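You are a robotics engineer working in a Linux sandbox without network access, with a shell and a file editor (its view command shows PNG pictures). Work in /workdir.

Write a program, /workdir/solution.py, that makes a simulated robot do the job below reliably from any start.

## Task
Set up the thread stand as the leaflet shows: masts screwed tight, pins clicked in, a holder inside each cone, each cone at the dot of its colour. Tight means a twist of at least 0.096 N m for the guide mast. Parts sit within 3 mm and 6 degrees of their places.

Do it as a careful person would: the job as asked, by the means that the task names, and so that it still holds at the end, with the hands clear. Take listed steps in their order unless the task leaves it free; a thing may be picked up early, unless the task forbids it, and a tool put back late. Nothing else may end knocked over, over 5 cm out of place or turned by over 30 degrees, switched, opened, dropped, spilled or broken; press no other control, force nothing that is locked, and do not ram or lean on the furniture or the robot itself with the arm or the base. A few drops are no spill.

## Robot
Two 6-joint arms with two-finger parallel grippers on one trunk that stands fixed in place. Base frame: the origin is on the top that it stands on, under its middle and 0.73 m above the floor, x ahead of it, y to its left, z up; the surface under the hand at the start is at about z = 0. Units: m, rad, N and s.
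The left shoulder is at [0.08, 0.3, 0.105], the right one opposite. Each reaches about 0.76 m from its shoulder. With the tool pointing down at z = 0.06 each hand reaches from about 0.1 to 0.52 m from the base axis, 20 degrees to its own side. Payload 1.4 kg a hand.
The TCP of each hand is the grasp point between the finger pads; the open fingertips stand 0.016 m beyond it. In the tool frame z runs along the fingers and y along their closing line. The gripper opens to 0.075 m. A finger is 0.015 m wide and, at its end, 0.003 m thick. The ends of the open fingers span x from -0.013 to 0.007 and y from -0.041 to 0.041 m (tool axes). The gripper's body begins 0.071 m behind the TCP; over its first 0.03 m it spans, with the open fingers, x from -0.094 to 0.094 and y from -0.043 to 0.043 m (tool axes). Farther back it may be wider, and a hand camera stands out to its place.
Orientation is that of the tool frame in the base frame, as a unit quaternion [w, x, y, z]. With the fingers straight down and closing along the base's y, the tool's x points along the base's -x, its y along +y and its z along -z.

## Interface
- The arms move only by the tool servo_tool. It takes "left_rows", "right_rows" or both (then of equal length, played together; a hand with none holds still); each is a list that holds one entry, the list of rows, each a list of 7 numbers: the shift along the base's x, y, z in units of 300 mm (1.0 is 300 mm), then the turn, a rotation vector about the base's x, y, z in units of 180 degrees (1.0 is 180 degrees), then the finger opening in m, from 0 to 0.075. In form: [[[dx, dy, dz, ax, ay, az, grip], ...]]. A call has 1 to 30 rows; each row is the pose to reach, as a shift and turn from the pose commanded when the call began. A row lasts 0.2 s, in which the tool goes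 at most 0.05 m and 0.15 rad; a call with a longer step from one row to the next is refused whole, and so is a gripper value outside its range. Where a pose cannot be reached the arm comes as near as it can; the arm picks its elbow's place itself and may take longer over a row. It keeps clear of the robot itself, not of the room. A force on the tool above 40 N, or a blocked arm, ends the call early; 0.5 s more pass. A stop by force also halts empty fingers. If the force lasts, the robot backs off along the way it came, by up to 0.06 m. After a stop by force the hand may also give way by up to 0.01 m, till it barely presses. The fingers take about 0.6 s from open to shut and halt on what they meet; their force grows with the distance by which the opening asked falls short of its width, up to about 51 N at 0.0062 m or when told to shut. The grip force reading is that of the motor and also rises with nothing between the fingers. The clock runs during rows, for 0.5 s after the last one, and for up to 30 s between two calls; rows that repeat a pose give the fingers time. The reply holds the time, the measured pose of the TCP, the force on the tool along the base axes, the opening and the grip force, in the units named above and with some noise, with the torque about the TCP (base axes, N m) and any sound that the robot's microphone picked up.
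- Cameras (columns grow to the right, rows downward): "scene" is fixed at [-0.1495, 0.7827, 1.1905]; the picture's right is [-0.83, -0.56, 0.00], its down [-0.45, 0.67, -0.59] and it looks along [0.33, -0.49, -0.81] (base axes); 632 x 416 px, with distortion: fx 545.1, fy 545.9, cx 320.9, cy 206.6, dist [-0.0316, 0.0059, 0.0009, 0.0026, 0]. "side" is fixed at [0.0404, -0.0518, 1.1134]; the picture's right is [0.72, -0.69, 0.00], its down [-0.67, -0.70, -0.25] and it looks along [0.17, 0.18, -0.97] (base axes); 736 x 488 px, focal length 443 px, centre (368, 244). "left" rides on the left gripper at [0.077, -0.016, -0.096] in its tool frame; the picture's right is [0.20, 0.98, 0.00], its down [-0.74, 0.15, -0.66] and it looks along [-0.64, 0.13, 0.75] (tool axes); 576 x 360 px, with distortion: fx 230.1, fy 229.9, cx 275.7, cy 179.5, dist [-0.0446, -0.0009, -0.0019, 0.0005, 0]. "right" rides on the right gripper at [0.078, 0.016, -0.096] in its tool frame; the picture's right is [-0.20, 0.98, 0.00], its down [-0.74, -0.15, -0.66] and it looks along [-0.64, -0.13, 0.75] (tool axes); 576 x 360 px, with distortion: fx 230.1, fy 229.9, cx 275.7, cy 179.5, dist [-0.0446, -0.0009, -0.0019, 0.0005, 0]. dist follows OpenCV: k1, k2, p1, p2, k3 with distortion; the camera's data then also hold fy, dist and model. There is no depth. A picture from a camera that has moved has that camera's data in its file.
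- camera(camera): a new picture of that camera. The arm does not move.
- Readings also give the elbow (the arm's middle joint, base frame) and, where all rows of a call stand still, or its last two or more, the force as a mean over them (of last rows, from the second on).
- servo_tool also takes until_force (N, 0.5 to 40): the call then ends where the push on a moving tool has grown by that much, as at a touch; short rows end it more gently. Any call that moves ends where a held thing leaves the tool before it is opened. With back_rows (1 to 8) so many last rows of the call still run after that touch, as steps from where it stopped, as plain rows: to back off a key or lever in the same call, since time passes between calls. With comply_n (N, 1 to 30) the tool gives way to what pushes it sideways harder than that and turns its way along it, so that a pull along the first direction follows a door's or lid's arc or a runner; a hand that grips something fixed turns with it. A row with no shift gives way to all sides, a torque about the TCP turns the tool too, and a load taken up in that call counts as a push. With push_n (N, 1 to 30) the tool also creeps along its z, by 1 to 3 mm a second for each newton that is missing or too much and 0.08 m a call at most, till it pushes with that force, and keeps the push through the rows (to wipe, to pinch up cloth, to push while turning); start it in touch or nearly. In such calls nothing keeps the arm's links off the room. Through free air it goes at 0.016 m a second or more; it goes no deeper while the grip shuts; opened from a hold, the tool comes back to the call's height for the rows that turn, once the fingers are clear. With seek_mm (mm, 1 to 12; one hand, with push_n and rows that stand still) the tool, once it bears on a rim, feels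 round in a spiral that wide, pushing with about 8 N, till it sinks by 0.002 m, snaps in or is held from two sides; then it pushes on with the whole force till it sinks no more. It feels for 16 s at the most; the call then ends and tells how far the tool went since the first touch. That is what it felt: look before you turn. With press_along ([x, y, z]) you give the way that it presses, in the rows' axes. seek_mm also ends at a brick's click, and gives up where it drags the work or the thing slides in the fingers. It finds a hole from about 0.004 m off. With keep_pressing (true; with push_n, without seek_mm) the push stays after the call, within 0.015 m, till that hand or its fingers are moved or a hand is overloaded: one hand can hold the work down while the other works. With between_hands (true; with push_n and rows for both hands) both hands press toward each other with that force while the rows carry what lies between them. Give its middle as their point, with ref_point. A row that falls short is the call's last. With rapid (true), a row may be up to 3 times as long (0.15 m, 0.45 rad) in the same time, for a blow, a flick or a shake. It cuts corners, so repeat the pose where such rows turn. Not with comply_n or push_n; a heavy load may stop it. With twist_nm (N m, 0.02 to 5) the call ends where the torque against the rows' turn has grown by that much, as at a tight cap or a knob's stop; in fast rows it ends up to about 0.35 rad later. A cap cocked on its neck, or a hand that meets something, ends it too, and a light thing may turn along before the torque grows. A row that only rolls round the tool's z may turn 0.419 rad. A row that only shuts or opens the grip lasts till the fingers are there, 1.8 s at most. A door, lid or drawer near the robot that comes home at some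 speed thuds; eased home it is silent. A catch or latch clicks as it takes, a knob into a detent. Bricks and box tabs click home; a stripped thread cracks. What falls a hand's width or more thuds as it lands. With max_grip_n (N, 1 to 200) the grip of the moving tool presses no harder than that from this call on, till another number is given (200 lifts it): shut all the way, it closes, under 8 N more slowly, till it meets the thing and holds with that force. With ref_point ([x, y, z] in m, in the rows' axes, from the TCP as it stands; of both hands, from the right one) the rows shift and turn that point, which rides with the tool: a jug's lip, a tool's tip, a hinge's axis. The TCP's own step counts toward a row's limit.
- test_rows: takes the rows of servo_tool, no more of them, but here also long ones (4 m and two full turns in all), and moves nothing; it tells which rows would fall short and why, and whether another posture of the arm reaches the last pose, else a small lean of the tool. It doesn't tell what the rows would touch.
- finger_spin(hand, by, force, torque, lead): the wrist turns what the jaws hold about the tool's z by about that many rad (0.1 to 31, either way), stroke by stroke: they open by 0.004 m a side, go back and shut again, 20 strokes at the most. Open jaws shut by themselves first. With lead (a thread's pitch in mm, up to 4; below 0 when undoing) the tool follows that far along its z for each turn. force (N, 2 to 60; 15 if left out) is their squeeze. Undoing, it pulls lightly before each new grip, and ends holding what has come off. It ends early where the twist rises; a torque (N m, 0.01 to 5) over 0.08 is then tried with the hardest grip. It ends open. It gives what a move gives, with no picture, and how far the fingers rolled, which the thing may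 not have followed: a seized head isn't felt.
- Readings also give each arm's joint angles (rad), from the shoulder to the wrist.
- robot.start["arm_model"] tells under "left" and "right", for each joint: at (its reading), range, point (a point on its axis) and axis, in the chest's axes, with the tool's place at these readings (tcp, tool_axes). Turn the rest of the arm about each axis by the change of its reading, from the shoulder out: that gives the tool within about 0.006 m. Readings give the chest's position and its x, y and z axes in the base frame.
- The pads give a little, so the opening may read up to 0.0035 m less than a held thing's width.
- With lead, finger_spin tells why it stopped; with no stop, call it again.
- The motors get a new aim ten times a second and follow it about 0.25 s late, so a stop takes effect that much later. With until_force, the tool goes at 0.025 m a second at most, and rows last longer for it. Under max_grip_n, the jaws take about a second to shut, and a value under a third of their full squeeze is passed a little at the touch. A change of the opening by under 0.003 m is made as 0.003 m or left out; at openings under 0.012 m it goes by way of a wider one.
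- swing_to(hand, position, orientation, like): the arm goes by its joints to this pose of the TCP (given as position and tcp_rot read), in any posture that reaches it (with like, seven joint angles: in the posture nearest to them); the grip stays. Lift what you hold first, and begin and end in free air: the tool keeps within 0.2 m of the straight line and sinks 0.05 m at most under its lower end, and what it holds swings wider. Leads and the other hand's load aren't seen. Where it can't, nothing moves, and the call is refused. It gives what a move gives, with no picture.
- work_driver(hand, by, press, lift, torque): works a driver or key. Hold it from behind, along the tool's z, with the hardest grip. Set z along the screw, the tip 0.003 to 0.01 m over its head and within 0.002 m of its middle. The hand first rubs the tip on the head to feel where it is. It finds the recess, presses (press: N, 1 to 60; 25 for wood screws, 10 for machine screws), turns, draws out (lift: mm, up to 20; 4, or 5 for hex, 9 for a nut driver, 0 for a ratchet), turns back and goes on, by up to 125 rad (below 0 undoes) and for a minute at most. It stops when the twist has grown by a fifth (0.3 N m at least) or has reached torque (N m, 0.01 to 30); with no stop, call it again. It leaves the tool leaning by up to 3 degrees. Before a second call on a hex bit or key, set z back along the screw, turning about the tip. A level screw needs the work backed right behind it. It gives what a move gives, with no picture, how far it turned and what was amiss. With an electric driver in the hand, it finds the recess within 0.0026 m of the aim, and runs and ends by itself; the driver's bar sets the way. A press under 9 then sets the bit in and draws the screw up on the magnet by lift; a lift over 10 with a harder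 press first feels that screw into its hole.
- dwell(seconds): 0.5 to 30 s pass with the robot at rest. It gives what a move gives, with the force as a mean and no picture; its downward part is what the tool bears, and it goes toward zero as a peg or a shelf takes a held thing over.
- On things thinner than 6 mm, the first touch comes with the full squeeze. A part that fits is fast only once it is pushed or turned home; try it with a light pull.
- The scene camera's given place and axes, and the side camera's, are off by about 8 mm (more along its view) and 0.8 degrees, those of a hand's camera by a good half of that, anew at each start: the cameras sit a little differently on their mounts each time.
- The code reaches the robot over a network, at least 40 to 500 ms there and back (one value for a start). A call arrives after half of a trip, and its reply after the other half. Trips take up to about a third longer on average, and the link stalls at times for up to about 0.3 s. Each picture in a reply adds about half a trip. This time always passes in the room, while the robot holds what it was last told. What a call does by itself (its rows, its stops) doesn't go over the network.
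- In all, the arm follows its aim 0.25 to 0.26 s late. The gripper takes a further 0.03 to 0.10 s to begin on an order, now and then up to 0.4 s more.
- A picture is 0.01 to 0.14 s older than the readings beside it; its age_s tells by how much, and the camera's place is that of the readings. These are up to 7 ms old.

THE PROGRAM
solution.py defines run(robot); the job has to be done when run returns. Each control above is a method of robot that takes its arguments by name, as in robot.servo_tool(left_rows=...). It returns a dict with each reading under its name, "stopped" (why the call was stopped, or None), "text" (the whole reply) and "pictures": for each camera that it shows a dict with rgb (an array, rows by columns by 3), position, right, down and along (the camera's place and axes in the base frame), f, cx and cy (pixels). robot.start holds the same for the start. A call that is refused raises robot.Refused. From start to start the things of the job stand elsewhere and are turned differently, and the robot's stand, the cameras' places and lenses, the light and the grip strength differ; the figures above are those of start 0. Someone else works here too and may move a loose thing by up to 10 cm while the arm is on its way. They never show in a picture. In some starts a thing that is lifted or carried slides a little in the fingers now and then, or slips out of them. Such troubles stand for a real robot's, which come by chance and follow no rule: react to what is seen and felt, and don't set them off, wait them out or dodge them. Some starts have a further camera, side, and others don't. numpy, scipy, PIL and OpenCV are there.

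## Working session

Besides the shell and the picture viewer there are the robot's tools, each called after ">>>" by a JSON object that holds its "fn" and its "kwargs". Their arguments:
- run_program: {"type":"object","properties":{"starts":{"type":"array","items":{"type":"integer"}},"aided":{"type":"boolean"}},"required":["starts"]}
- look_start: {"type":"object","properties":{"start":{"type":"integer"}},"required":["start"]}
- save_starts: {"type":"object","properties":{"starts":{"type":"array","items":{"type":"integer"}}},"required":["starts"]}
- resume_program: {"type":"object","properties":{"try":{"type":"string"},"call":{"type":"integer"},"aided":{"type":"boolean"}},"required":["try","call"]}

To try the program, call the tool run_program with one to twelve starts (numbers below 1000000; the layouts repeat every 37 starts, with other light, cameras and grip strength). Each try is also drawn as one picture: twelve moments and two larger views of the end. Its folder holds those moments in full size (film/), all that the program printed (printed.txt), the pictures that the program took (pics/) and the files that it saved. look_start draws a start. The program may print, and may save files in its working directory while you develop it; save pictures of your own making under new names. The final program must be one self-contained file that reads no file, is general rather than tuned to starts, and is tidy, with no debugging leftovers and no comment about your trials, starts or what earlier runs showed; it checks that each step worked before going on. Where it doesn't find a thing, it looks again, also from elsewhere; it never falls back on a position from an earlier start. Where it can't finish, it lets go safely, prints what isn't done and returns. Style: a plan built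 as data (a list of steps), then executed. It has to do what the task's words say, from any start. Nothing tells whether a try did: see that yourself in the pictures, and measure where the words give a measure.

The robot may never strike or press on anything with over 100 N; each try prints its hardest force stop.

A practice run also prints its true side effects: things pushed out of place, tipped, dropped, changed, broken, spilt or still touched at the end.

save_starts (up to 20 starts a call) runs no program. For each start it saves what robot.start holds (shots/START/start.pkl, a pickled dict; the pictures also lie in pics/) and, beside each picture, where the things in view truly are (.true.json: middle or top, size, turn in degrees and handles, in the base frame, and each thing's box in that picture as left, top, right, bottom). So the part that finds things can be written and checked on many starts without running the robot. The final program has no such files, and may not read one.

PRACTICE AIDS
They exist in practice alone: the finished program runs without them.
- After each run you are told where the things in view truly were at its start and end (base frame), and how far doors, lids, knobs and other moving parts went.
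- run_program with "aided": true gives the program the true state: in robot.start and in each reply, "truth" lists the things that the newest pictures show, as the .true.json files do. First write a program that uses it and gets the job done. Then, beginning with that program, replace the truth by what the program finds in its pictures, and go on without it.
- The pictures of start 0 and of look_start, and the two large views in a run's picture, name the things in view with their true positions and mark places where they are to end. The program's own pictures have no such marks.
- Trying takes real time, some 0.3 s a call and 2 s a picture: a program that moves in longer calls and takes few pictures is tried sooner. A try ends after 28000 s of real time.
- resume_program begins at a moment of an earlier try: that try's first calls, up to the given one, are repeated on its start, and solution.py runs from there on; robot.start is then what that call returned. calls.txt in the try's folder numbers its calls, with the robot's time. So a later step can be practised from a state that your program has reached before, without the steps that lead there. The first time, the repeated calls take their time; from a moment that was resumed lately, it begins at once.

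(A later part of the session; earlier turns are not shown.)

>>> {"fn": "run_program", "kwargs": {"starts": [297,299,301,308,312,315,316,322,324,325,326,330]}}

```text
start 297: the program ran to its end; ended at 2290 s after 1004 calls; force stops 0; side effects: none; picture: runs/043_start297/film.png
truly, at the start (base frame, m): thread stand base middle [0.242, 0.136, 0.025], turned -90.0 degrees; thread cone middle [0.385, 0.435, 0.052], turned 141.0 degrees; cone holder middle [0.164, -0.183, 0.023], turned 122.0 degrees; thread cone middle [0.197, 0.522, 0.052], turned -76.0 degrees; cone holder middle [0.192, -0.249, 0.023], turned -90.0 degrees; thread cone middle [0.218, 0.381, 0.052], turned -90.0 degrees; cone holder middle [0.261, -0.115, 0.023], turned -33.0 degrees; thread cone middle [0.539, 0.524, 0.02], turned -82.0 degrees; cone holder middle [0.271, -0.173, 0.023], turned -85.0 degrees; thread cone middle [0.303, 0.451, 0.052], turned -90.0 degrees; thread guide bar middle [0.362, 0.136, 0.021], turned -90.0 degrees; spool pin middle [0.392, -0.089, 0.043], turned -90.0 degrees; spool pin middle [0.392, -0.134, 0.043], turned -90.0 degrees; spool pin middle [0.392, -0.179, 0.043], turned -90.0 degrees; spool pin middle [0.392, -0.224, 0.043], turned -90.0 degrees; spool pin middle [0.392, -0.269, 0.043], turned -90.0 degrees
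truly, at the end (base frame, m): thread stand base middle [0.243, 0.136, 0.025], turned -90.0 degrees; thread cone middle [0.231, 0.271, 0.07], turned 158.0 degrees; thread cone middle [0.23, 0.205, 0.07], turned 151.0 degrees; cone holder middle [0.23, 0.001, 0.041], turned 61.0 degrees; thread cone middle [0.231, 0.138, 0.07], turned 122.0 degrees; thread cone middle [0.231, 0.067, 0.07], turned -117.0 degrees; cone holder middle [0.231, 0.137, 0.041], turned -70.0 degrees; thread cone middle [0.232, 0.001, 0.07], turned -58.0 degrees; thread guide bar middle [0.285, 0.136, 0.166], turned -90.0 degrees; spool pin middle [0.231, 0.204, 0.049], turned -99.0 degrees; spool pin middle [0.231, 0.136, 0.049], turned -90.0 degrees; spool pin middle [0.231, 0.068, 0.049], turned -88.0 degrees; spool pin middle [0.23, 0.0, 0.049], turned 137.0 degrees; guide mast middle [0.285, 0.286, 0.102], turned -10.0 degrees; guide mast middle [0.285, -0.014, 0.102], turned -73.0 degrees; folded toddler sweatshirt middle [0.224, 0.85, 0.038], turned -89.0 degrees
put a holder on its pin (2 of 5): the holder does not find its seat
The thread stand is set up.

start 299: the program ran to its end; ended at 1549 s after 790 calls; force stops 0; side effects: none; picture: runs/043_start299/film.png
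truly, at the start (base frame, m): thread stand base middle [0.29, -0.21, 0.025], turned -90.0 degrees; cone holder middle [0.052, -0.423, 0.014], turned 63.0 degrees; thread cone middle [0.436, 0.046, 0.052], turned 22.0 degrees; cone holder middle [0.249, -0.545, 0.023], turned 25.0 degrees; thread cone middle [0.186, 0.128, 0.052], turned -156.0 degrees; cone holder middle [0.046, -0.525, 0.014], turned 157.0 degrees; thread cone middle [0.238, 0.035, 0.052], turned 18.0 degrees; cone holder middle [0.336, -0.471, 0.023], turned -117.0 degrees; thread cone middle [0.439, 0.216, 0.052], turned 47.0 degrees; cone holder middle [0.322, -0.553, 0.023], turned 76.0 degrees; thread cone middle [0.333, 0.085, 0.052], turned 76.0 degrees; thread guide bar middle [0.41, -0.21, 0.021], turned -90.0 degrees; spool pin middle [0.44, -0.435, 0.043], turned -90.0 degrees; spool pin middle [0.44, -0.48, 0.043], turned -90.0 degrees; spool pin middle [0.44, -0.525, 0.043], turned -90.0 degrees; spool pin middle [0.44, -0.57, 0.043], turned -90.0 degrees
truly, at the end (base frame, m): thread stand base middle [0.291, -0.21, 0.025], turned -90.0 degrees; cone holder middle [0.278, -0.142, 0.041], turned 169.0 degrees; thread cone middle [0.278, -0.074, 0.07], turned 7.0 degrees; cone holder middle [0.278, -0.21, 0.041], turned -3.0 degrees; thread cone middle [0.28, -0.142, 0.07], turned -171.0 degrees; cone holder middle [0.281, -0.346, 0.041], turned 38.0 degrees; thread cone middle [0.278, -0.211, 0.07], turned 19.0 degrees; cone holder middle [0.279, -0.074, 0.041], turned 154.0 degrees; thread cone middle [0.281, -0.278, 0.07], turned 17.0 degrees; thread cone middle [0.281, -0.347, 0.07], turned -14.0 degrees; thread guide bar middle [0.334, -0.21, 0.166], turned 90.0 degrees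; spool pin middle [0.279, -0.074, 0.049], turned -30.0 degrees; spool pin middle [0.279, -0.142, 0.049], turned -14.0 degrees; spool pin middle [0.279, -0.21, 0.049], turned 31.0 degrees; spool pin middle [0.279, -0.278, 0.049], turned 15.0 degrees; spool pin middle [0.28, -0.346, 0.049], turned -151.0 degrees
click a pin in (5 of 5): the pin does not click
The thread stand is set up.

start 301: the program ran to its end; ended at 1951 s after 945 calls; force stops 0; side effects: none; picture: runs/043_start301/film.png
truly, at the start (base frame, m): thread stand base middle [0.29, 0.09, 0.025], turned -90.0 degrees; cone holder middle [0.138, -0.167, 0.014], turned 117.0 degrees; thread cone middle [0.469, 0.322, 0.052], turned 37.0 degrees; cone holder middle [0.005, -0.19, 0.014], turned -131.0 degrees; thread cone middle [0.233, 0.46, 0.052], turned 45.0 degrees; cone holder middle [0.201, -0.284, 0.023], turned 33.0 degrees; thread cone middle [0.253, 0.318, 0.052], turned 87.0 degrees; cone holder middle [0.303, -0.155, 0.023], turned -93.0 degrees; thread cone middle [0.568, 0.486, 0.02], turned -57.0 degrees; cone holder middle [0.33, -0.26, 0.023], turned -90.0 degrees; thread cone middle [0.337, 0.432, 0.052], turned 14.0 degrees; thread guide bar middle [0.41, 0.09, 0.021], turned -90.0 degrees; spool pin middle [0.44, -0.135, 0.043], turned -90.0 degrees; spool pin middle [0.44, -0.18, 0.043], turned -90.0 degrees; spool pin middle [0.44, -0.225, 0.043], turned -90.0 degrees; spool pin middle [0.44, -0.27, 0.043], turned -90.0 degrees
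truly, at the end (base frame, m): thread stand base middle [0.291, 0.09, 0.025], turned -90.0 degrees; cone holder middle [0.278, 0.158, 0.041], turned -173.0 degrees; thread cone middle [0.277, 0.225, 0.07], turned 51.0 degrees; cone holder middle [0.278, -0.046, 0.041], turned -161.0 degrees; thread cone middle [0.277, 0.159, 0.07], turned -76.0 degrees; cone holder middle [0.279, 0.023, 0.041], turned 142.0 degrees; thread cone middle [0.277, 0.092, 0.07], turned -34.0 degrees; cone holder middle [0.278, 0.226, 0.041], turned 3.0 degrees; thread cone middle [0.277, 0.023, 0.07], turned 131.0 degrees; cone holder middle [0.279, 0.091, 0.041], turned -68.0 degrees; thread cone middle [0.278, -0.047, 0.07], turned -18.0 degrees; thread guide bar middle [0.333, 0.09, 0.166], turned -90.0 degrees; spool pin middle [0.279, 0.226, 0.049], turned 0.0 degrees; spool pin middle [0.279, 0.158, 0.049], turned -89.0 degrees; spool pin middle [0.279, 0.09, 0.049], turned -76.0 degrees; spool pin middle [0.279, 0.022, 0.049], turned -136.0 degrees
put a holder on its pin (2 of 5): something is no longer where it was
put a holder on its pin (2 of 5): the holder does not find its seat
put a cone at its dot (2 of 5): the cone stands off its middle
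The thread stand is set up.

start 308: the program ran to its end; ended at 2053 s after 926 calls; force stops 0; side effects: none; picture: runs/043_start308/film.png
truly, at the start (base frame, m): thread stand base middle [0.29, 0.04, 0.025], turned -90.0 degrees; cone holder middle [0.117, -0.201, 0.014], turned -143.0 degrees; thread cone middle [0.393, 0.26, 0.052], turned -24.0 degrees; cone holder middle [0.226, -0.25, 0.023], turned -1.0 degrees; thread cone middle [0.291, 0.422, 0.052], turned 86.0 degrees; cone holder middle [0.133, -0.389, 0.014], turned 141.0 degrees; thread cone middle [0.269, 0.325, 0.052], turned -27.0 degrees; cone holder middle [0.322, -0.217, 0.023], turned -171.0 degrees; thread cone middle [0.417, 0.428, 0.052], turned -114.0 degrees; cone holder middle [0.308, -0.31, 0.023], turned -3.0 degrees; thread cone middle [0.35, 0.355, 0.052], turned -90.0 degrees; thread guide bar middle [0.41, 0.04, 0.021], turned -90.0 degrees; spool pin middle [0.44, -0.185, 0.043], turned -90.0 degrees; spool pin middle [0.44, -0.23, 0.043], turned -90.0 degrees; spool pin middle [0.44, -0.275, 0.043], turned -90.0 degrees; spool pin middle [0.44, -0.32, 0.043], turned -90.0 degrees
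truly, at the end (base frame, m): thread stand base middle [0.291, 0.04, 0.025], turned -90.0 degrees; cone holder middle [0.278, 0.04, 0.041], turned 36.0 degrees; thread cone middle [0.276, 0.176, 0.07], turned 142.0 degrees; cone holder middle [0.278, 0.108, 0.041], turned 90.0 degrees; thread cone middle [0.277, 0.109, 0.07], turned -34.0 degrees; cone holder middle [0.278, -0.096, 0.041], turned -129.0 degrees; thread cone middle [0.278, 0.041, 0.07], turned -72.0 degrees; cone holder middle [0.278, 0.176, 0.041], turned 84.0 degrees; thread cone middle [0.277, -0.028, 0.07], turned 156.0 degrees; cone holder middle [0.278, -0.028, 0.041], turned 100.0 degrees; thread cone middle [0.278, -0.097, 0.07], turned -165.0 degrees; thread guide bar middle [0.332, 0.039, 0.166], turned -90.0 degrees; spool pin middle [0.279, 0.176, 0.049], turned -75.0 degrees; spool pin middle [0.279, 0.108, 0.049], turned -90.0 degrees; spool pin middle [0.279, 0.04, 0.049], turned -135.0 degrees; spool pin middle [0.279, -0.028, 0.049], turned -136.0 degrees
put a holder on its pin (1 of 5): the holder does not find its seat
put a holder on its pin (2 of 5): something is no longer where it was
The thread stand is set up.

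start 312: the program ran to its end; ended at 1725 s after 806 calls; force stops 0; side effects: none; picture: runs/043_start312/film.png
truly, at the start (base frame, m): thread stand base middle [0.29, 0.09, 0.025], turned -90.0 degrees; cone holder middle [0.12, -0.138, 0.014], turned -51.0 degrees; thread cone middle [0.478, 0.37, 0.052], turned 62.0 degrees; cone holder middle [0.217, -0.201, 0.023], turned -89.0 degrees; thread cone middle [0.284, 0.529, 0.052], turned 122.0 degrees; cone holder middle [0.241, -0.256, 0.023], turned 0.0 degrees; thread cone middle [0.244, 0.36, 0.052], turned -116.0 degrees; cone holder middle [0.33, -0.19, 0.023], turned -90.0 degrees; thread cone middle [0.584, 0.457, 0.02], turned 94.0 degrees; cone holder middle [0.33, -0.26, 0.023], turned -90.0 degrees; thread cone middle [0.335, 0.412, 0.052], turned -16.0 degrees; thread guide bar middle [0.41, 0.09, 0.021], turned -90.0 degrees; spool pin middle [0.44, -0.135, 0.043], turned -90.0 degrees; spool pin middle [0.44, -0.18, 0.043], turned -90.0 degrees; spool pin middle [0.44, -0.225, 0.043], turned -90.0 degrees; spool pin middle [0.44, -0.27, 0.043], turned -90.0 degrees
truly, at the end (base frame, m): thread stand base middle [0.291, 0.09, 0.025], turned -90.0 degrees; cone holder middle [0.279, 0.226, 0.041], turned -171.0 degrees; thread cone middle [0.279, 0.226, 0.07], turned 77.0 degrees; cone holder middle [0.278, 0.091, 0.041], turned -26.0 degrees; thread cone middle [0.278, 0.16, 0.07], turned 2.0 degrees; cone holder middle [0.279, 0.022, 0.041], turned 150.0 degrees; thread cone middle [0.277, 0.092, 0.07], turned 124.0 degrees; cone holder middle [0.278, 0.159, 0.041], turned 0.0 degrees; thread cone middle [0.279, 0.022, 0.07], turned 56.0 degrees; cone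 holder middle [0.278, -0.046, 0.041], turned 31.0 degrees; thread cone middle [0.278, -0.046, 0.07], turned -31.0 degrees; thread guide bar middle [0.333, 0.09, 0.166], turned -90.0 degrees; spool pin middle [0.279, 0.226, 0.049], turned 2.0 degrees; spool pin middle [0.279, 0.158, 0.049], turned -105.0 degrees; spool pin middle [0.279, 0.09, 0.049], turned -90.0 degrees; spool pin middle [0.279, 0.022, 0.049], turned -135.0 degrees
The thread stand is set up.

start 315: the program ran to its end; ended at 1548 s after 797 calls; force stops 0; side effects: none; picture: runs/043_start315/film.png
truly, at the start (base frame, m): thread stand base middle [0.24, 0.14, 0.025], turned -90.0 degrees; cone holder middle [0.042, -0.102, 0.014], turned 10.0 degrees; thread cone middle [0.357, 0.412, 0.052], turned 145.0 degrees; cone holder middle [0.165, -0.169, 0.023], turned -20.0 degrees; thread cone middle [0.19, 0.642, 0.02], turned -12.0 degrees; cone holder middle [-0.036, -0.134, 0.014], turned 166.0 degrees; thread cone middle [0.213, 0.42, 0.052], turned -148.0 degrees; cone holder middle [0.278, -0.119, 0.023], turned 32.0 degrees; thread cone middle [0.448, 0.529, 0.052], turned 178.0 degrees; cone holder middle [0.268, -0.201, 0.023], turned 54.0 degrees; thread cone middle [0.333, 0.505, 0.052], turned -114.0 degrees; thread guide bar middle [0.36, 0.14, 0.021], turned -90.0 degrees; spool pin middle [0.39, -0.085, 0.043], turned -90.0 degrees; spool pin middle [0.39, -0.13, 0.043], turned -90.0 degrees; spool pin middle [0.39, -0.175, 0.043], turned -90.0 degrees; spool pin middle [0.39, -0.22, 0.043], turned -90.0 degrees
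truly, at the end (base frame, m): thread stand base middle [0.241, 0.14, 0.025], turned -90.0 degrees; cone holder middle [0.229, 0.209, 0.041], turned -8.0 degrees; thread cone middle [0.229, 0.276, 0.07], turned 160.0 degrees; cone holder middle [0.229, 0.141, 0.041], turned 7.0 degrees; thread cone middle [0.229, 0.21, 0.07], turned -109.0 degrees; cone holder middle [0.229, 0.004, 0.041], turned -20.0 degrees; thread cone middle [0.229, 0.143, 0.07], turned 62.0 degrees; cone holder middle [0.229, 0.276, 0.041], turned -104.0 degrees; thread cone middle [0.228, 0.073, 0.07], turned 103.0 degrees; cone holder middle [0.228, 0.073, 0.041], turned -141.0 degrees; thread cone middle [0.23, 0.005, 0.07], turned -83.0 degrees; thread guide bar middle [0.283, 0.141, 0.166], turned -90.0 degrees; spool pin middle [0.229, 0.276, 0.049], turned 30.0 degrees; spool pin middle [0.229, 0.208, 0.049], turned -104.0 degrees; spool pin middle [0.228, 0.14, 0.049], turned -90.0 degrees; guide mast middle [0.283, 0.29, 0.102], turned -15.0 degrees
The thread stand is set up.

start 316: the program ran to its end; ended at 1552 s after 814 calls; force stops 0; side effects: none; picture: runs/043_start316/film.png
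truly, at the start (base frame, m): thread stand base middle [0.293, 0.072, 0.025], turned 96.0 degrees; cone holder middle [0.258, -0.178, 0.023], turned -31.0 degrees; thread cone middle [0.48, 0.332, 0.052], turned 69.0 degrees; cone holder middle [0.201, -0.225, 0.023], turned -77.0 degrees; thread cone middle [0.198, 0.501, 0.052], turned -84.0 degrees; cone holder middle [0.14, -0.27, 0.014], turned -176.0 degrees; thread cone middle [0.239, 0.33, 0.052], turned 169.0 degrees; cone holder middle [0.347, -0.155, 0.023], turned 115.0 degrees; thread cone middle [0.443, 0.503, 0.052], turned 7.0 degrees; cone holder middle [0.353, -0.248, 0.023], turned -122.0 degrees; thread cone middle [0.363, 0.381, 0.052], turned 61.0 degrees; thread guide bar middle [0.41, 0.09, 0.021], turned -90.0 degrees; spool pin middle [0.44, -0.135, 0.043], turned -90.0 degrees; spool pin middle [0.44, -0.18, 0.043], turned -90.0 degrees; spool pin middle [0.44, -0.225, 0.043], turned -90.0 degrees; spool pin middle [0.44, -0.27, 0.043], turned -90.0 degrees
truly, at the end (base frame, m): thread stand base middle [0.293, 0.072, 0.025], turned 95.0 degrees; cone holder middle [0.299, 0.141, 0.041], turned 18.0 degrees; thread cone middle [0.317, -0.062, 0.07], turned -122.0 degrees; cone holder middle [0.305, 0.073, 0.041], turned -11.0 degrees; thread cone middle [0.311, 0.006, 0.07], turned 160.0 degrees; cone holder middle [0.318, -0.062, 0.041], turned 115.0 degrees; thread cone middle [0.304, 0.074, 0.07], turned 114.0 degrees; cone holder middle [0.292, 0.208, 0.041], turned 122.0 degrees; thread cone middle [0.3, 0.143, 0.07], turned -108.0 degrees; cone holder middle [0.312, 0.006, 0.041], turned 124.0 degrees; thread cone middle [0.291, 0.209, 0.07], turned 51.0 degrees; thread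 guide bar middle [0.252, 0.069, 0.166], turned -85.0 degrees; spool pin middle [0.292, 0.208, 0.049], turned -158.0 degrees; spool pin middle [0.299, 0.141, 0.049], turned -85.0 degrees; spool pin middle [0.305, 0.073, 0.049], turned -101.0 degrees; spool pin middle [0.312, 0.005, 0.049], turned -130.0 degrees
put a cone at its dot (3 of 5): the cone has slipped out of the fingers
The thread stand is set up.

start 322: the program ran to its end; ended at 1852 s after 839 calls; force stops 0; side effects: none; picture: runs/043_start322/film.png
truly, at the start (base frame, m): thread stand base middle [0.244, 0.13, 0.025], turned 90.0 degrees; cone holder middle [0.197, -0.131, 0.023], turned 102.0 degrees; thread cone middle [0.577, 0.406, 0.02], turned 88.0 degrees; cone holder middle [0.24, -0.175, 0.023], turned -90.0 degrees; thread cone middle [0.273, 0.509, 0.052], turned -5.0 degrees; cone holder middle [0.198, -0.287, 0.023], turned 80.0 degrees; thread cone middle [0.237, 0.416, 0.052], turned -106.0 degrees; cone holder middle [0.352, -0.138, 0.023], turned -22.0 degrees; thread cone middle [0.425, 0.503, 0.052], turned 144.0 degrees; cone holder middle [0.348, -0.219, 0.023], turned 139.0 degrees; thread cone middle [0.35, 0.455, 0.052], turned -90.0 degrees; thread guide bar middle [0.41, 0.14, 0.021], turned -90.0 degrees; spool pin middle [0.44, -0.085, 0.043], turned -90.0 degrees; spool pin middle [0.44, -0.13, 0.043], turned -90.0 degrees; spool pin middle [0.44, -0.175, 0.043], turned -90.0 degrees; spool pin middle [0.44, -0.22, 0.043], turned -90.0 degrees
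truly, at the end (base frame, m): thread stand base middle [0.244, 0.13, 0.025], turned 90.0 degrees; cone holder middle [0.255, 0.266, 0.041], turned -65.0 degrees; thread cone middle [0.257, -0.004, 0.07], turned -120.0 degrees; cone holder middle [0.255, 0.13, 0.041], turned -77.0 degrees; thread cone middle [0.254, 0.063, 0.07], turned -168.0 degrees; cone holder middle [0.256, -0.005, 0.041], turned -26.0 degrees; thread cone middle [0.255, 0.131, 0.07], turned 147.0 degrees; cone holder middle [0.255, 0.198, 0.041], turned 7.0 degrees; thread cone middle [0.255, 0.197, 0.07], turned 8.0 degrees; cone holder middle [0.256, 0.062, 0.041], turned -150.0 degrees; thread cone middle [0.255, 0.266, 0.07], turned -107.0 degrees; thread guide bar middle [0.201, 0.13, 0.166], turned -90.0 degrees; spool pin middle [0.256, 0.266, 0.049], turned -77.0 degrees; spool pin middle [0.256, 0.198, 0.049], turned -107.0 degrees; spool pin middle [0.256, 0.13, 0.049], turned -113.0 degrees; spool pin middle [0.256, 0.062, 0.049], turned -121.0 degrees
The thread stand is set up.

start 324: the program ran to its end; ended at 1624 s after 803 calls; force stops 0; side effects: none; picture: runs/043_start324/film.png
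truly, at the start (base frame, m): thread stand base middle [0.298, 0.079, 0.025], turned -90.0 degrees; cone holder middle [0.056, -0.135, 0.014], turned 145.0 degrees; thread cone middle [0.453, 0.334, 0.052], turned 46.0 degrees; cone holder middle [0.133, -0.155, 0.014], turned -43.0 degrees; thread cone middle [0.209, 0.49, 0.052], turned -95.0 degrees; cone holder middle [0.17, -0.323, 0.012], turned -47.0 degrees; thread cone middle [0.272, 0.324, 0.052], turned -90.0 degrees; cone holder middle [0.313, -0.206, 0.023], turned -135.0 degrees; thread cone middle [0.478, 0.482, 0.052], turned 55.0 degrees; cone holder middle [0.317, -0.268, 0.023], turned -93.0 degrees; thread cone middle [0.369, 0.439, 0.052], turned 156.0 degrees; thread guide bar middle [0.418, 0.079, 0.021], turned -90.0 degrees; spool pin middle [0.449, -0.146, 0.043], turned -90.0 degrees; spool pin middle [0.449, -0.191, 0.043], turned -90.0 degrees; spool pin middle [0.449, -0.236, 0.043], turned -90.0 degrees; spool pin middle [0.449, -0.281, 0.043], turned -90.0 degrees
truly, at the end (base frame, m): thread stand base middle [0.299, 0.079, 0.025], turned -90.0 degrees; cone holder middle [0.286, 0.079, 0.041], turned -19.0 degrees; thread cone middle [0.288, 0.214, 0.07], turned 47.0 degrees; cone holder middle [0.287, 0.215, 0.041], turned -146.0 degrees; thread cone middle [0.286, 0.147, 0.07], turned 132.0 degrees; cone holder middle [0.286, -0.057, 0.041], turned -11.0 degrees; thread cone middle [0.286, 0.08, 0.07], turned 166.0 degrees; cone holder middle [0.286, 0.147, 0.041], turned -150.0 degrees; thread cone middle [0.285, 0.011, 0.07], turned -33.0 degrees; cone holder middle [0.286, 0.011, 0.041], turned 148.0 degrees; thread cone middle [0.288, -0.057, 0.07], turned 113.0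 degrees; thread guide bar middle [0.341, 0.079, 0.166], turned -90.0 degrees; spool pin middle [0.287, 0.215, 0.049], turned 1.0 degrees; spool pin middle [0.286, 0.147, 0.049], turned -89.0 degrees; spool pin middle [0.287, 0.079, 0.049], turned -73.0 degrees; spool pin middle [0.286, -0.057, 0.049], turned -59.0 degrees
The thread stand is set up.

start 325: the program ran to its end; ended at 1686 s after 793 calls; force stops 0; side effects: none; picture: runs/043_start325/film.png
truly, at the start (base frame, m): thread stand base middle [0.29, -0.11, 0.025], turned -90.0 degrees; cone holder middle [0.107, -0.403, 0.014], turned -51.0 degrees; thread cone middle [0.483, 0.147, 0.052], turned -2.0 degrees; cone holder middle [0.222, -0.421, 0.023], turned -144.0 degrees; thread cone middle [0.222, 0.233, 0.052], turned 145.0 degrees; cone holder middle [0.205, -0.509, 0.023], turned 33.0 degrees; thread cone middle [0.243, 0.152, 0.052], turned 5.0 degrees; cone holder middle [0.305, -0.412, 0.023], turned -51.0 degrees; thread cone middle [0.45, 0.311, 0.052], turned 110.0 degrees; cone holder middle [0.33, -0.46, 0.023], turned -90.0 degrees; thread cone middle [0.353, 0.182, 0.052], turned 6.0 degrees; thread guide bar middle [0.41, -0.11, 0.021], turned -90.0 degrees; spool pin middle [0.44, -0.335, 0.043], turned -90.0 degrees; spool pin middle [0.44, -0.38, 0.043], turned -90.0 degrees; spool pin middle [0.44, -0.425, 0.043], turned -90.0 degrees; spool pin middle [0.44, -0.47, 0.043], turned -90.0 degrees
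truly, at the end (base frame, m): thread stand base middle [0.29, -0.11, 0.025], turned -90.0 degrees; thread cone middle [0.277, 0.026, 0.07], turned 12.0 degrees; cone holder middle [0.278, -0.041, 0.041], turned 48.0 degrees; thread cone middle [0.279, -0.04, 0.07], turned 54.0 degrees; cone holder middle [0.278, -0.246, 0.041], turned 78.0 degrees; thread cone middle [0.278, -0.11, 0.07], turned -25.0 degrees; cone holder middle [0.278, 0.026, 0.041], turned 53.0 degrees; thread cone middle [0.278, -0.177, 0.07], turned 50.0 degrees; cone holder middle [0.278, -0.177, 0.041], turned -61.0 degrees; thread cone middle [0.279, -0.246, 0.07], turned -71.0 degrees; thread guide bar middle [0.333, -0.11, 0.166], turned -90.0 degrees; spool pin middle [0.278, 0.026, 0.049], turned -17.0 degrees; spool pin middle [0.278, -0.042, 0.049], turned 134.0 degrees; spool pin middle [0.279, -0.11, 0.049], turned 119.0 degrees; spool pin middle [0.279, -0.178, 0.049], turned 29.0 degrees; spool pin middle [0.279, -0.246, 0.049], turned -45.0 degrees
find the base plate and the parts: the left hand's camera does not find the base plate
The thread stand is set up.

start 326: the program ran to its end; ended at 1788 s after 864 calls; force stops 0; side effects: none; picture: runs/043_start326/film.png
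truly, at the start (base frame, m): thread stand base middle [0.29, -0.11, 0.025], turned -90.0 degrees; cone holder middle [0.158, -0.351, 0.011], turned -84.0 degrees; thread cone middle [0.452, 0.184, 0.052], turned 8.0 degrees; cone holder middle [0.24, -0.425, 0.023], turned -90.0 degrees; thread cone middle [0.255, 0.401, 0.02], turned 9.0 degrees; cone holder middle [0.05, -0.497, 0.014], turned -119.0 degrees; thread cone middle [0.276, 0.119, 0.052], turned 139.0 degrees; cone holder middle [0.341, -0.36, 0.023], turned 21.0 degrees; thread cone middle [0.395, 0.28, 0.052], turned 4.0 degrees; cone holder middle [0.33, -0.46, 0.023], turned -90.0 degrees; thread cone middle [0.328, 0.204, 0.052], turned 41.0 degrees; thread guide bar middle [0.41, -0.11, 0.021], turned -90.0 degrees; spool pin middle [0.44, -0.335, 0.043], turned -90.0 degrees; spool pin middle [0.44, -0.38, 0.043], turned -90.0 degrees; spool pin middle [0.44, -0.425, 0.043], turned -90.0 degrees; spool pin middle [0.44, -0.47, 0.043], turned -90.0 degrees
truly, at the end (base frame, m): thread stand base middle [0.29, -0.11, 0.025], turned -90.0 degrees; cone holder middle [0.279, -0.043, 0.041], turned 6.0 degrees; thread cone middle [0.277, 0.025, 0.07], turned 22.0 degrees; cone holder middle [0.278, -0.11, 0.041], turned 44.0 degrees; thread cone middle [0.279, -0.044, 0.07], turned 155.0 degrees; cone holder middle [0.279, -0.246, 0.041], turned -43.0 degrees; thread cone middle [0.277, -0.109, 0.07], turned 110.0 degrees; cone holder middle [0.278, 0.025, 0.041], turned -73.0 degrees; thread cone middle [0.277, -0.178, 0.07], turned -55.0 degrees; cone holder middle [0.277, -0.178, 0.041], turned 119.0 degrees; thread cone middle [0.279, -0.245, 0.07], turned -18.0 degrees; thread guide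 bar middle [0.332, -0.111, 0.166], turned -90.0 degrees; spool pin middle [0.278, 0.026, 0.049], turned -29.0 degrees; spool pin middle [0.278, -0.042, 0.049], turned -105.0 degrees; spool pin middle [0.278, -0.11, 0.049], turned -59.0 degrees; spool pin middle [0.278, -0.178, 0.049], turned -46.0 degrees
The thread stand is set up.

start 330: the program ran to its end; ended at 1707 s after 911 calls; force stops 0; side effects: none; picture: runs/043_start330/film.png
truly, at the start (base frame, m): thread stand base middle [0.253, -0.106, 0.025], turned 67.0 degrees; cone holder middle [0.154, -0.346, 0.014], turned 49.0 degrees; thread cone middle [0.424, 0.174, 0.052], turned 147.0 degrees; cone holder middle [0.24, -0.425, 0.023], turned -90.0 degrees; thread cone middle [0.213, 0.226, 0.052], turned -119.0 degrees; cone holder middle [0.062, -0.467, 0.014], turned 79.0 degrees; thread cone middle [0.265, 0.135, 0.052], turned -90.0 degrees; cone holder middle [0.327, -0.363, 0.023], turned 111.0 degrees; thread cone middle [0.457, 0.264, 0.052], turned -62.0 degrees; cone holder middle [0.327, -0.486, 0.023], turned -177.0 degrees; thread cone middle [0.35, 0.205, 0.052], turned -90.0 degrees; thread guide bar middle [0.41, -0.11, 0.021], turned -90.0 degrees; spool pin middle [0.44, -0.335, 0.043], turned -90.0 degrees; spool pin middle [0.44, -0.38, 0.043], turned -90.0 degrees; spool pin middle [0.44, -0.425, 0.043], turned -90.0 degrees; spool pin middle [0.44, -0.47, 0.043], turned -90.0 degrees
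truly, at the end (base frame, m): thread stand base middle [0.253, -0.106, 0.025], turned 68.0 degrees; cone holder middle [0.29, -0.048, 0.041], turned -171.0 degrees; thread cone middle [0.211, -0.237, 0.07], turned 78.0 degrees; cone holder middle [0.265, -0.111, 0.041], turned -97.0 degrees; thread cone middle [0.238, -0.173, 0.07], turned 142.0 degrees; cone holder middle [0.212, -0.237, 0.041], turned 131.0 degrees; thread cone middle [0.265, -0.109, 0.07], turned -84.0 degrees; cone holder middle [0.316, 0.016, 0.041], turned 86.0 degrees; thread cone middle [0.29, -0.049, 0.07], turned -162.0 degrees; cone holder middle [0.238, -0.173, 0.041], turned 130.0 degrees; thread cone middle [0.316, 0.015, 0.07], turned -99.0 degrees; thread guide bar middle [0.215, -0.089, 0.166], turned -113.0 degrees; spool pin middle [0.316, 0.015, 0.049], turned 67.0 degrees; spool pin middle [0.29, -0.048, 0.049], turned -24.0 degrees; spool pin middle [0.264, -0.11, 0.049], turned 126.0 degrees; spool pin middle [0.238, -0.173, 0.049], turned 6.0 degrees
The thread stand is set up.
```

```bash
cd /workdir; cmp solution.py tmp/solution_041.py && echo same; ls runs | tail -15; cat tmp/cones.py | head -80
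```

```text
same
041_start292
041_start294
041_start295
043_start297
043_start299
043_start301
043_start308
043_start312
043_start315
043_start316
043_start322
043_start324
043_start325
043_start326
043_start330
# top-ring offsets of the cones in plain runs: cones.py RUN
from dv import *
import json
ch=np.random.default_rng(0)
allr=[]
for run in sorted(glob.glob(f'/workdir/runs/{sys.argv[1]}*')):
    s=int(run.split('start')[-1]); start=pickle.load(open(f'/workdir/shots/{s}/start.pkl','rb'))
    eyes=Eyes(start); lo=eyes.locator
    fs=[f for f in sorted(glob.glob(run+'/pics/*.json'),key=lambda f:int(f.split('/')[-1].split('_')[0])) if not f.split('/')[-1].startswith('000_')]
    def take(f,opening,spheres):
        hand='left' if 'left' in f.split('/')[-1] else 'right'; d=json.load(open(f)); d['rgb']=cv2.imread(f[:-4]+'png')[...,::-1]
        v=View(d); st=Stance(posture(hand,v.pose@inverse(lo.mounts[hand])),np.zeros(6)); st.opening=opening[hand]
        ok=eyes.take_in(v,hand,st,spheres); v.plate=lo.plate; return v if ok else None
    V=[]
    for f in fs[:34]:
        v=take(f,dict(left=.075,right=.075),np.zeros((0,4)))
        if v: V.append(v)
        if len(V)in(14,18): lo.centre_mat(V)
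        if len(V)==18: break
    parts=[Part(sh,lo.plate@q.pose) for sh in(CONE,MAST,BAR) for q in SEATS[sh]]
    sph=rod_beads(np.concatenate([p.rods() for p in parts])); lo.loosen_plate(2*MM,.01)
    V=[take(f,dict(left=.059,right=.05),sph) for f in fs[-3:]*2][3:]
    print(s,end=' ')
    for i,q in enumerate(SEATS[CONE]):
        outs=[]
        for v in V:
            if not v or v.plate_met<40: continue
            T=v.plate@q.pose; top=carry(T,Z*.085); d=v.eye-top
            if d[2]/length(d)<0.65 or not v.sees(carry(T,circle(8)*.007+Z*.09)).all(): continue
            pose,m=best_pose([v],(Rings([Z*.085],7*MM,-1),),None,lambda st: moved(T,st@np.array([X,Y])),[2*MM]*2,ch,0.5)
            if m>10: outs.append((pose-T)[:2,3]*1000)
        if outs: allr.append(length(np.mean(outs,0)))
        print('|',*[f'{o[0]:.1f},{o[1]:.1f}' for o in outs],f'= {allr[-1]:.1f}' if outs else '',end=' ')
    print()
print(np.sort(allr))
```

>>> {"fn": "save_starts", "kwargs": {"starts": [297,299,301,308,312,315,316,322,324,325,326,330]}}

```text
shots/297: start.pkl, pics/000_scene.true.json, pics/000_right.true.json, pics/000_left.true.json, pics/000_side.true.json
shots/299: start.pkl, pics/000_scene.true.json, pics/000_right.true.json, pics/000_left.true.json, pics/000_side.true.json
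shots/301: start.pkl, pics/000_scene.true.json, pics/000_right.true.json, pics/000_left.true.json, pics/000_side.true.json
shots/308: start.pkl, pics/000_scene.true.json, pics/000_right.true.json, pics/000_left.true.json, pics/000_side.true.json
shots/312: start.pkl, pics/000_scene.true.json, pics/000_right.true.json, pics/000_left.true.json, pics/000_side.true.json
shots/315: start.pkl, pics/000_scene.true.json, pics/000_right.true.json, pics/000_left.true.json, pics/000_side.true.json
shots/316: start.pkl, pics/000_scene.true.json, pics/000_right.true.json, pics/000_left.true.json, pics/000_side.true.json
shots/322: start.pkl, pics/000_scene.true.json, pics/000_right.true.json, pics/000_left.true.json, pics/000_side.true.json
shots/324: start.pkl, pics/000_scene.true.json, pics/000_right.true.json, pics/000_left.true.json, pics/000_side.true.json
shots/325: start.pkl, pics/000_scene.true.json, pics/000_right.true.json, pics/000_left.true.json, pics/000_side.true.json
shots/326: start.pkl, pics/000_scene.true.json, pics/000_right.true.json, pics/000_left.true.json, pics/000_side.true.json
shots/330: start.pkl, pics/000_scene.true.json, pics/000_right.true.json, pics/000_left.true.json, pics/000_side.true.json
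```

```bash
cd /workdir/tmp; time python3 cones.py 043; ls ../runs/043_start316; cat ../runs/043_start316/printed.txt
```

```text
297 | 0.6,1.5 = 1.6 | -0.4,-0.3 -0.3,-1.1 = 0.8 | -0.3,2.9 -0.5,1.8 = 2.4 | -1.9,1.6 -1.8,0.4 = 2.2 | -0.7,-0.7 = 1.0 
299 | 1.0,-0.4 0.9,-1.2 = 1.2 | 1.6,-0.0 = 1.6 | -1.2,-0.6 = 1.4 | 0.8,0.2 = 0.8 | -1.0,-0.1 = 1.0 
301 |  | -1.3,1.1 -1.4,0.9 = 1.7 | -1.1,1.7 -1.2,1.7 -1.4,1.6 = 2.1 | -1.7,0.7 -1.7,0.6 -2.0,0.6 = 1.9 | -1.9,-0.6 -1.8,-1.1 = 2.0 
308 | 2.3,-0.7 1.8,-0.0 = 2.0 | -0.0,0.4 = 0.4 | 0.4,0.2 = 0.5 | -1.0,0.1 = 1.0 |  
312 | -0.8,-0.1 = 0.8 | 0.7,0.2 0.1,-0.4 = 0.4 | -1.3,1.3 = 1.9 | -1.0,1.6 = 1.9 | -0.2,-0.7 = 0.8 
315 | 1.6,0.7 1.7,0.7 = 1.8 | -1.0,1.1 -1.1,1.0 = 1.5 | 0.2,2.5 0.2,2.2 = 2.4 | 0.0,2.1 0.2,1.7 0.1,2.2 = 2.0 | -0.1,-0.4 = 0.4 
316 | -1.5,0.1 = 1.5 | 0.9,2.1 = 2.2 | -0.7,0.9 = 1.1 |  | -0.6,0.6 = 0.9 
322 | -0.9,0.4 = 1.0 | -1.3,-0.1 -1.2,-0.1 = 1.3 | -0.9,2.2 = 2.4 | -2.0,3.1 = 3.7 | -0.2,1.9 = 1.9 
324 | 0.5,0.8 0.7,0.5 = 0.9 | -1.5,0.1 -1.5,0.2 = 1.5 | -0.9,0.7 -1.1,1.1 = 1.3 | -0.7,0.1 = 0.7 |  
325 | -0.4,-0.4 = 0.6 | -0.5,0.6 -0.8,0.9 = 1.0 | -0.7,0.4 -0.4,0.5 = 0.8 | 1.1,1.6 1.4,1.4 = 2.0 | -1.3,-0.3 -0.9,-0.8 = 1.3 
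326 | 0.3,0.8 -0.2,0.4 = 0.6 | -1.5,-0.3 -1.2,-0.5 -1.9,-1.2 = 1.7 | -1.2,1.1 -0.8,0.7 -1.5,0.2 = 1.3 | 0.3,-1.3 0.8,-1.7 0.3,-2.2 = 1.8 | -0.9,-0.5 = 1.0 
330 | -0.4,-0.4 = 0.5 | -0.2,-0.9 = 0.9 | 0.4,1.1 -0.1,1.2 = 1.2 | -0.2,0.4 -0.6,0.4 = 0.6 | -1.1,-0.4 -1.4,-0.7 = 1.4 
[0.4 0.4 0.4 0.5 0.5 0.6 0.6 0.6 0.7 0.8 0.8 0.8 0.8 0.8 0.9 0.9 0.9 1.  1.  1.  1.  1.  1.  1.1 1.2 1.2 1.3 1.3 1.3 1.3 1.4 1.4 1.5 1.5 1.5 1.6 1.6 1.7 1.7 1.8 1.8 1.9 1.9 1.9 1.9 2.  2.  2.  2.
 2.1 2.2 2.2 2.4 2.4 2.4 3.7]
calls.txt
film
film.png
pics
printed.txt
solution.py
put a cone at its dot (3 of 5): the cone has slipped out of the fingers
The thread stand is set up.
real	0m46.731s
user	1m22.846s
sys	0m2.679s
```

```bash
cd /workdir; ls runs/043_start322 runs/043_start322/film; ls runs/043_start322/pics | sort -n | tail -12; tail -25 runs/043_start322/calls.txt; cat runs/043_start322/printed.txt; cat shots/322/pics/000_scene.true.json | head -c 5000
```

```text
runs/043_start322:
calls.txt
film
film.png
pics
printed.txt
solution.py

runs/043_start322/film:
00_0s.png
01_44s.png
02_107s.png
03_186s.png
04_306s.png
05_433s.png
06_673s.png
07_928s.png
08_1143s.png
09_1335s.png
10_1646s.png
11_1852s.png
879_left.json
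879_left.png
888_left.json
888_left.png
893_left.json
893_left.png
895_left.json
895_left.png
897_left.json
897_left.png
899_left.json
899_left.png
815 1797.0 s camera
816 1799.0 s servo_tool
817 1800.3 s servo_tool
818 1804.5 s servo_tool
819 1804.9 s camera
820 1806.3 s servo_tool
821 1810.0 s servo_tool
822 1813.7 s servo_tool
823 1817.3 s servo_tool
824 1821.0 s servo_tool
825 1822.5 s servo_tool
826 1823.8 s servo_tool
827 1825.2 s servo_tool
828 1825.6 s camera
829 1827.1 s servo_tool
830 1828.3 s servo_tool
831 1829.8 s servo_tool
832 1830.2 s camera
833 1834.5 s servo_tool
834 1834.8 s camera
835 1839.1 s servo_tool
836 1839.5 s camera
837 1846.2 s servo_tool
838 1846.6 s camera
839 1852.1 s servo_tool
The thread stand is set up.
{"time_s": 0.0, "things": [{"name": "thread stand base", "centre": [0.244, 0.13, 0.025], "size": [0.36, 0.12, 0.032], "yaw": 90.0, "tilt": 0, "foot_top_z": [0.009, 0.041], "box": [254, 152, 407, 238]}, {"name": "cone holder", "centre": [0.197, -0.131, 0.023], "size": [0.026, 0.026, 0.028], "yaw": 102.0, "tilt": 0, "foot_top_z": [0.009, 0.037], "box": [422, 238, 436, 252]}, {"name": "thread cone", "centre": [0.577, 0.406, 0.02], "size": [0.048, 0.048, 0.085], "yaw": 88.0, "tilt": 95, "foot_top_z": [-0.017, 0.056]}, {"name": "cone holder", "centre": [0.24, -0.175, 0.023], "size": [0.026, 0.026, 0.028], "yaw": -90.0, "tilt": 0, "foot_top_z": [0.009, 0.037], "box": [444, 228, 459, 242]}, {"name": "thread cone", "centre": [0.273, 0.509, 0.052], "size": [0.048, 0.048, 0.085], "yaw": -5.0, "tilt": 0, "foot_top_z": [0.009, 0.094], "box": [191, 118, 210, 150]}, {"name": "cone holder", "centre": [0.198, -0.287, 0.023], "size": [0.026, 0.026, 0.028], "yaw": 80.0, "tilt": 0, "foot_top_z": [0.009, 0.037], "box": [491, 263, 509, 276]}, {"name": "thread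 cone", "centre": [0.237, 0.416, 0.052], "size": [0.048, 0.048, 0.085], "yaw": -106.0, "tilt": 0, "foot_top_z": [0.009, 0.094]}, {"name": "cone holder", "centre": [0.352, -0.138, 0.023], "size": [0.026, 0.026, 0.028], "yaw": -22.0, "tilt": 0, "foot_top_z": [0.009, 0.037], "box": [437, 184, 451, 197]}, {"name": "thread cone", "centre": [0.425, 0.503, 0.052], "size": [0.048, 0.048, 0.085], "yaw": 144.0, "tilt": 0, "foot_top_z": [0.009, 0.094]}, {"name": "cone holder", "centre": [0.348, -0.219, 0.023], "size": [0.026, 0.026, 0.028], "yaw": 139.0, "tilt": 0, "foot_top_z": [0.009, 0.037], "box": [469, 196, 484, 209]}, {"name": "thread cone", "centre": [0.35, 0.455, 0.052], "size": [0.048, 0.048, 0.085], "yaw": -90.0, "tilt": 0, "foot_top_z": [0.009, 0.094]}, {"name": "thread guide bar", "centre": [0.41, 0.14, 0.021], "size": [0.33, 0.016, 0.008], "yaw": -90.0, "tilt": 0, "foot_top_z": [0.017, 0.025], "box": [292, 123, 406, 163]}, {"name": "spool pin", "centre": [0.44, -0.085, 0.043], "size": [0.008, 0.008, 0.068], "yaw": -90.0, "tilt": 0, "foot_top_z": [0.009, 0.077], "box": [429, 144, 439, 160]}, {"name": "spool pin", "centre": [0.44, -0.13, 0.043], "size": [0.008, 0.008, 0.068], "yaw": -90.0, "tilt": 0, "foot_top_z": [0.009, 0.077], "box": [445, 149, 457, 165]}, {"name": "spool pin", "centre": [0.44, -0.175, 0.043], "size": [0.008, 0.008, 0.068], "yaw": -90.0, "tilt": 0, "foot_top_z": [0.009, 0.077], "box": [462, 155, 475, 170]}, {"name": "spool pin", "centre": [0.44, -0.22, 0.043], "size": [0.008, 0.008, 0.068], "yaw": -90.0, "tilt": 0, "foot_top_z": [0.009, 0.077], "box": [479, 160, 494, 176]}]}
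```

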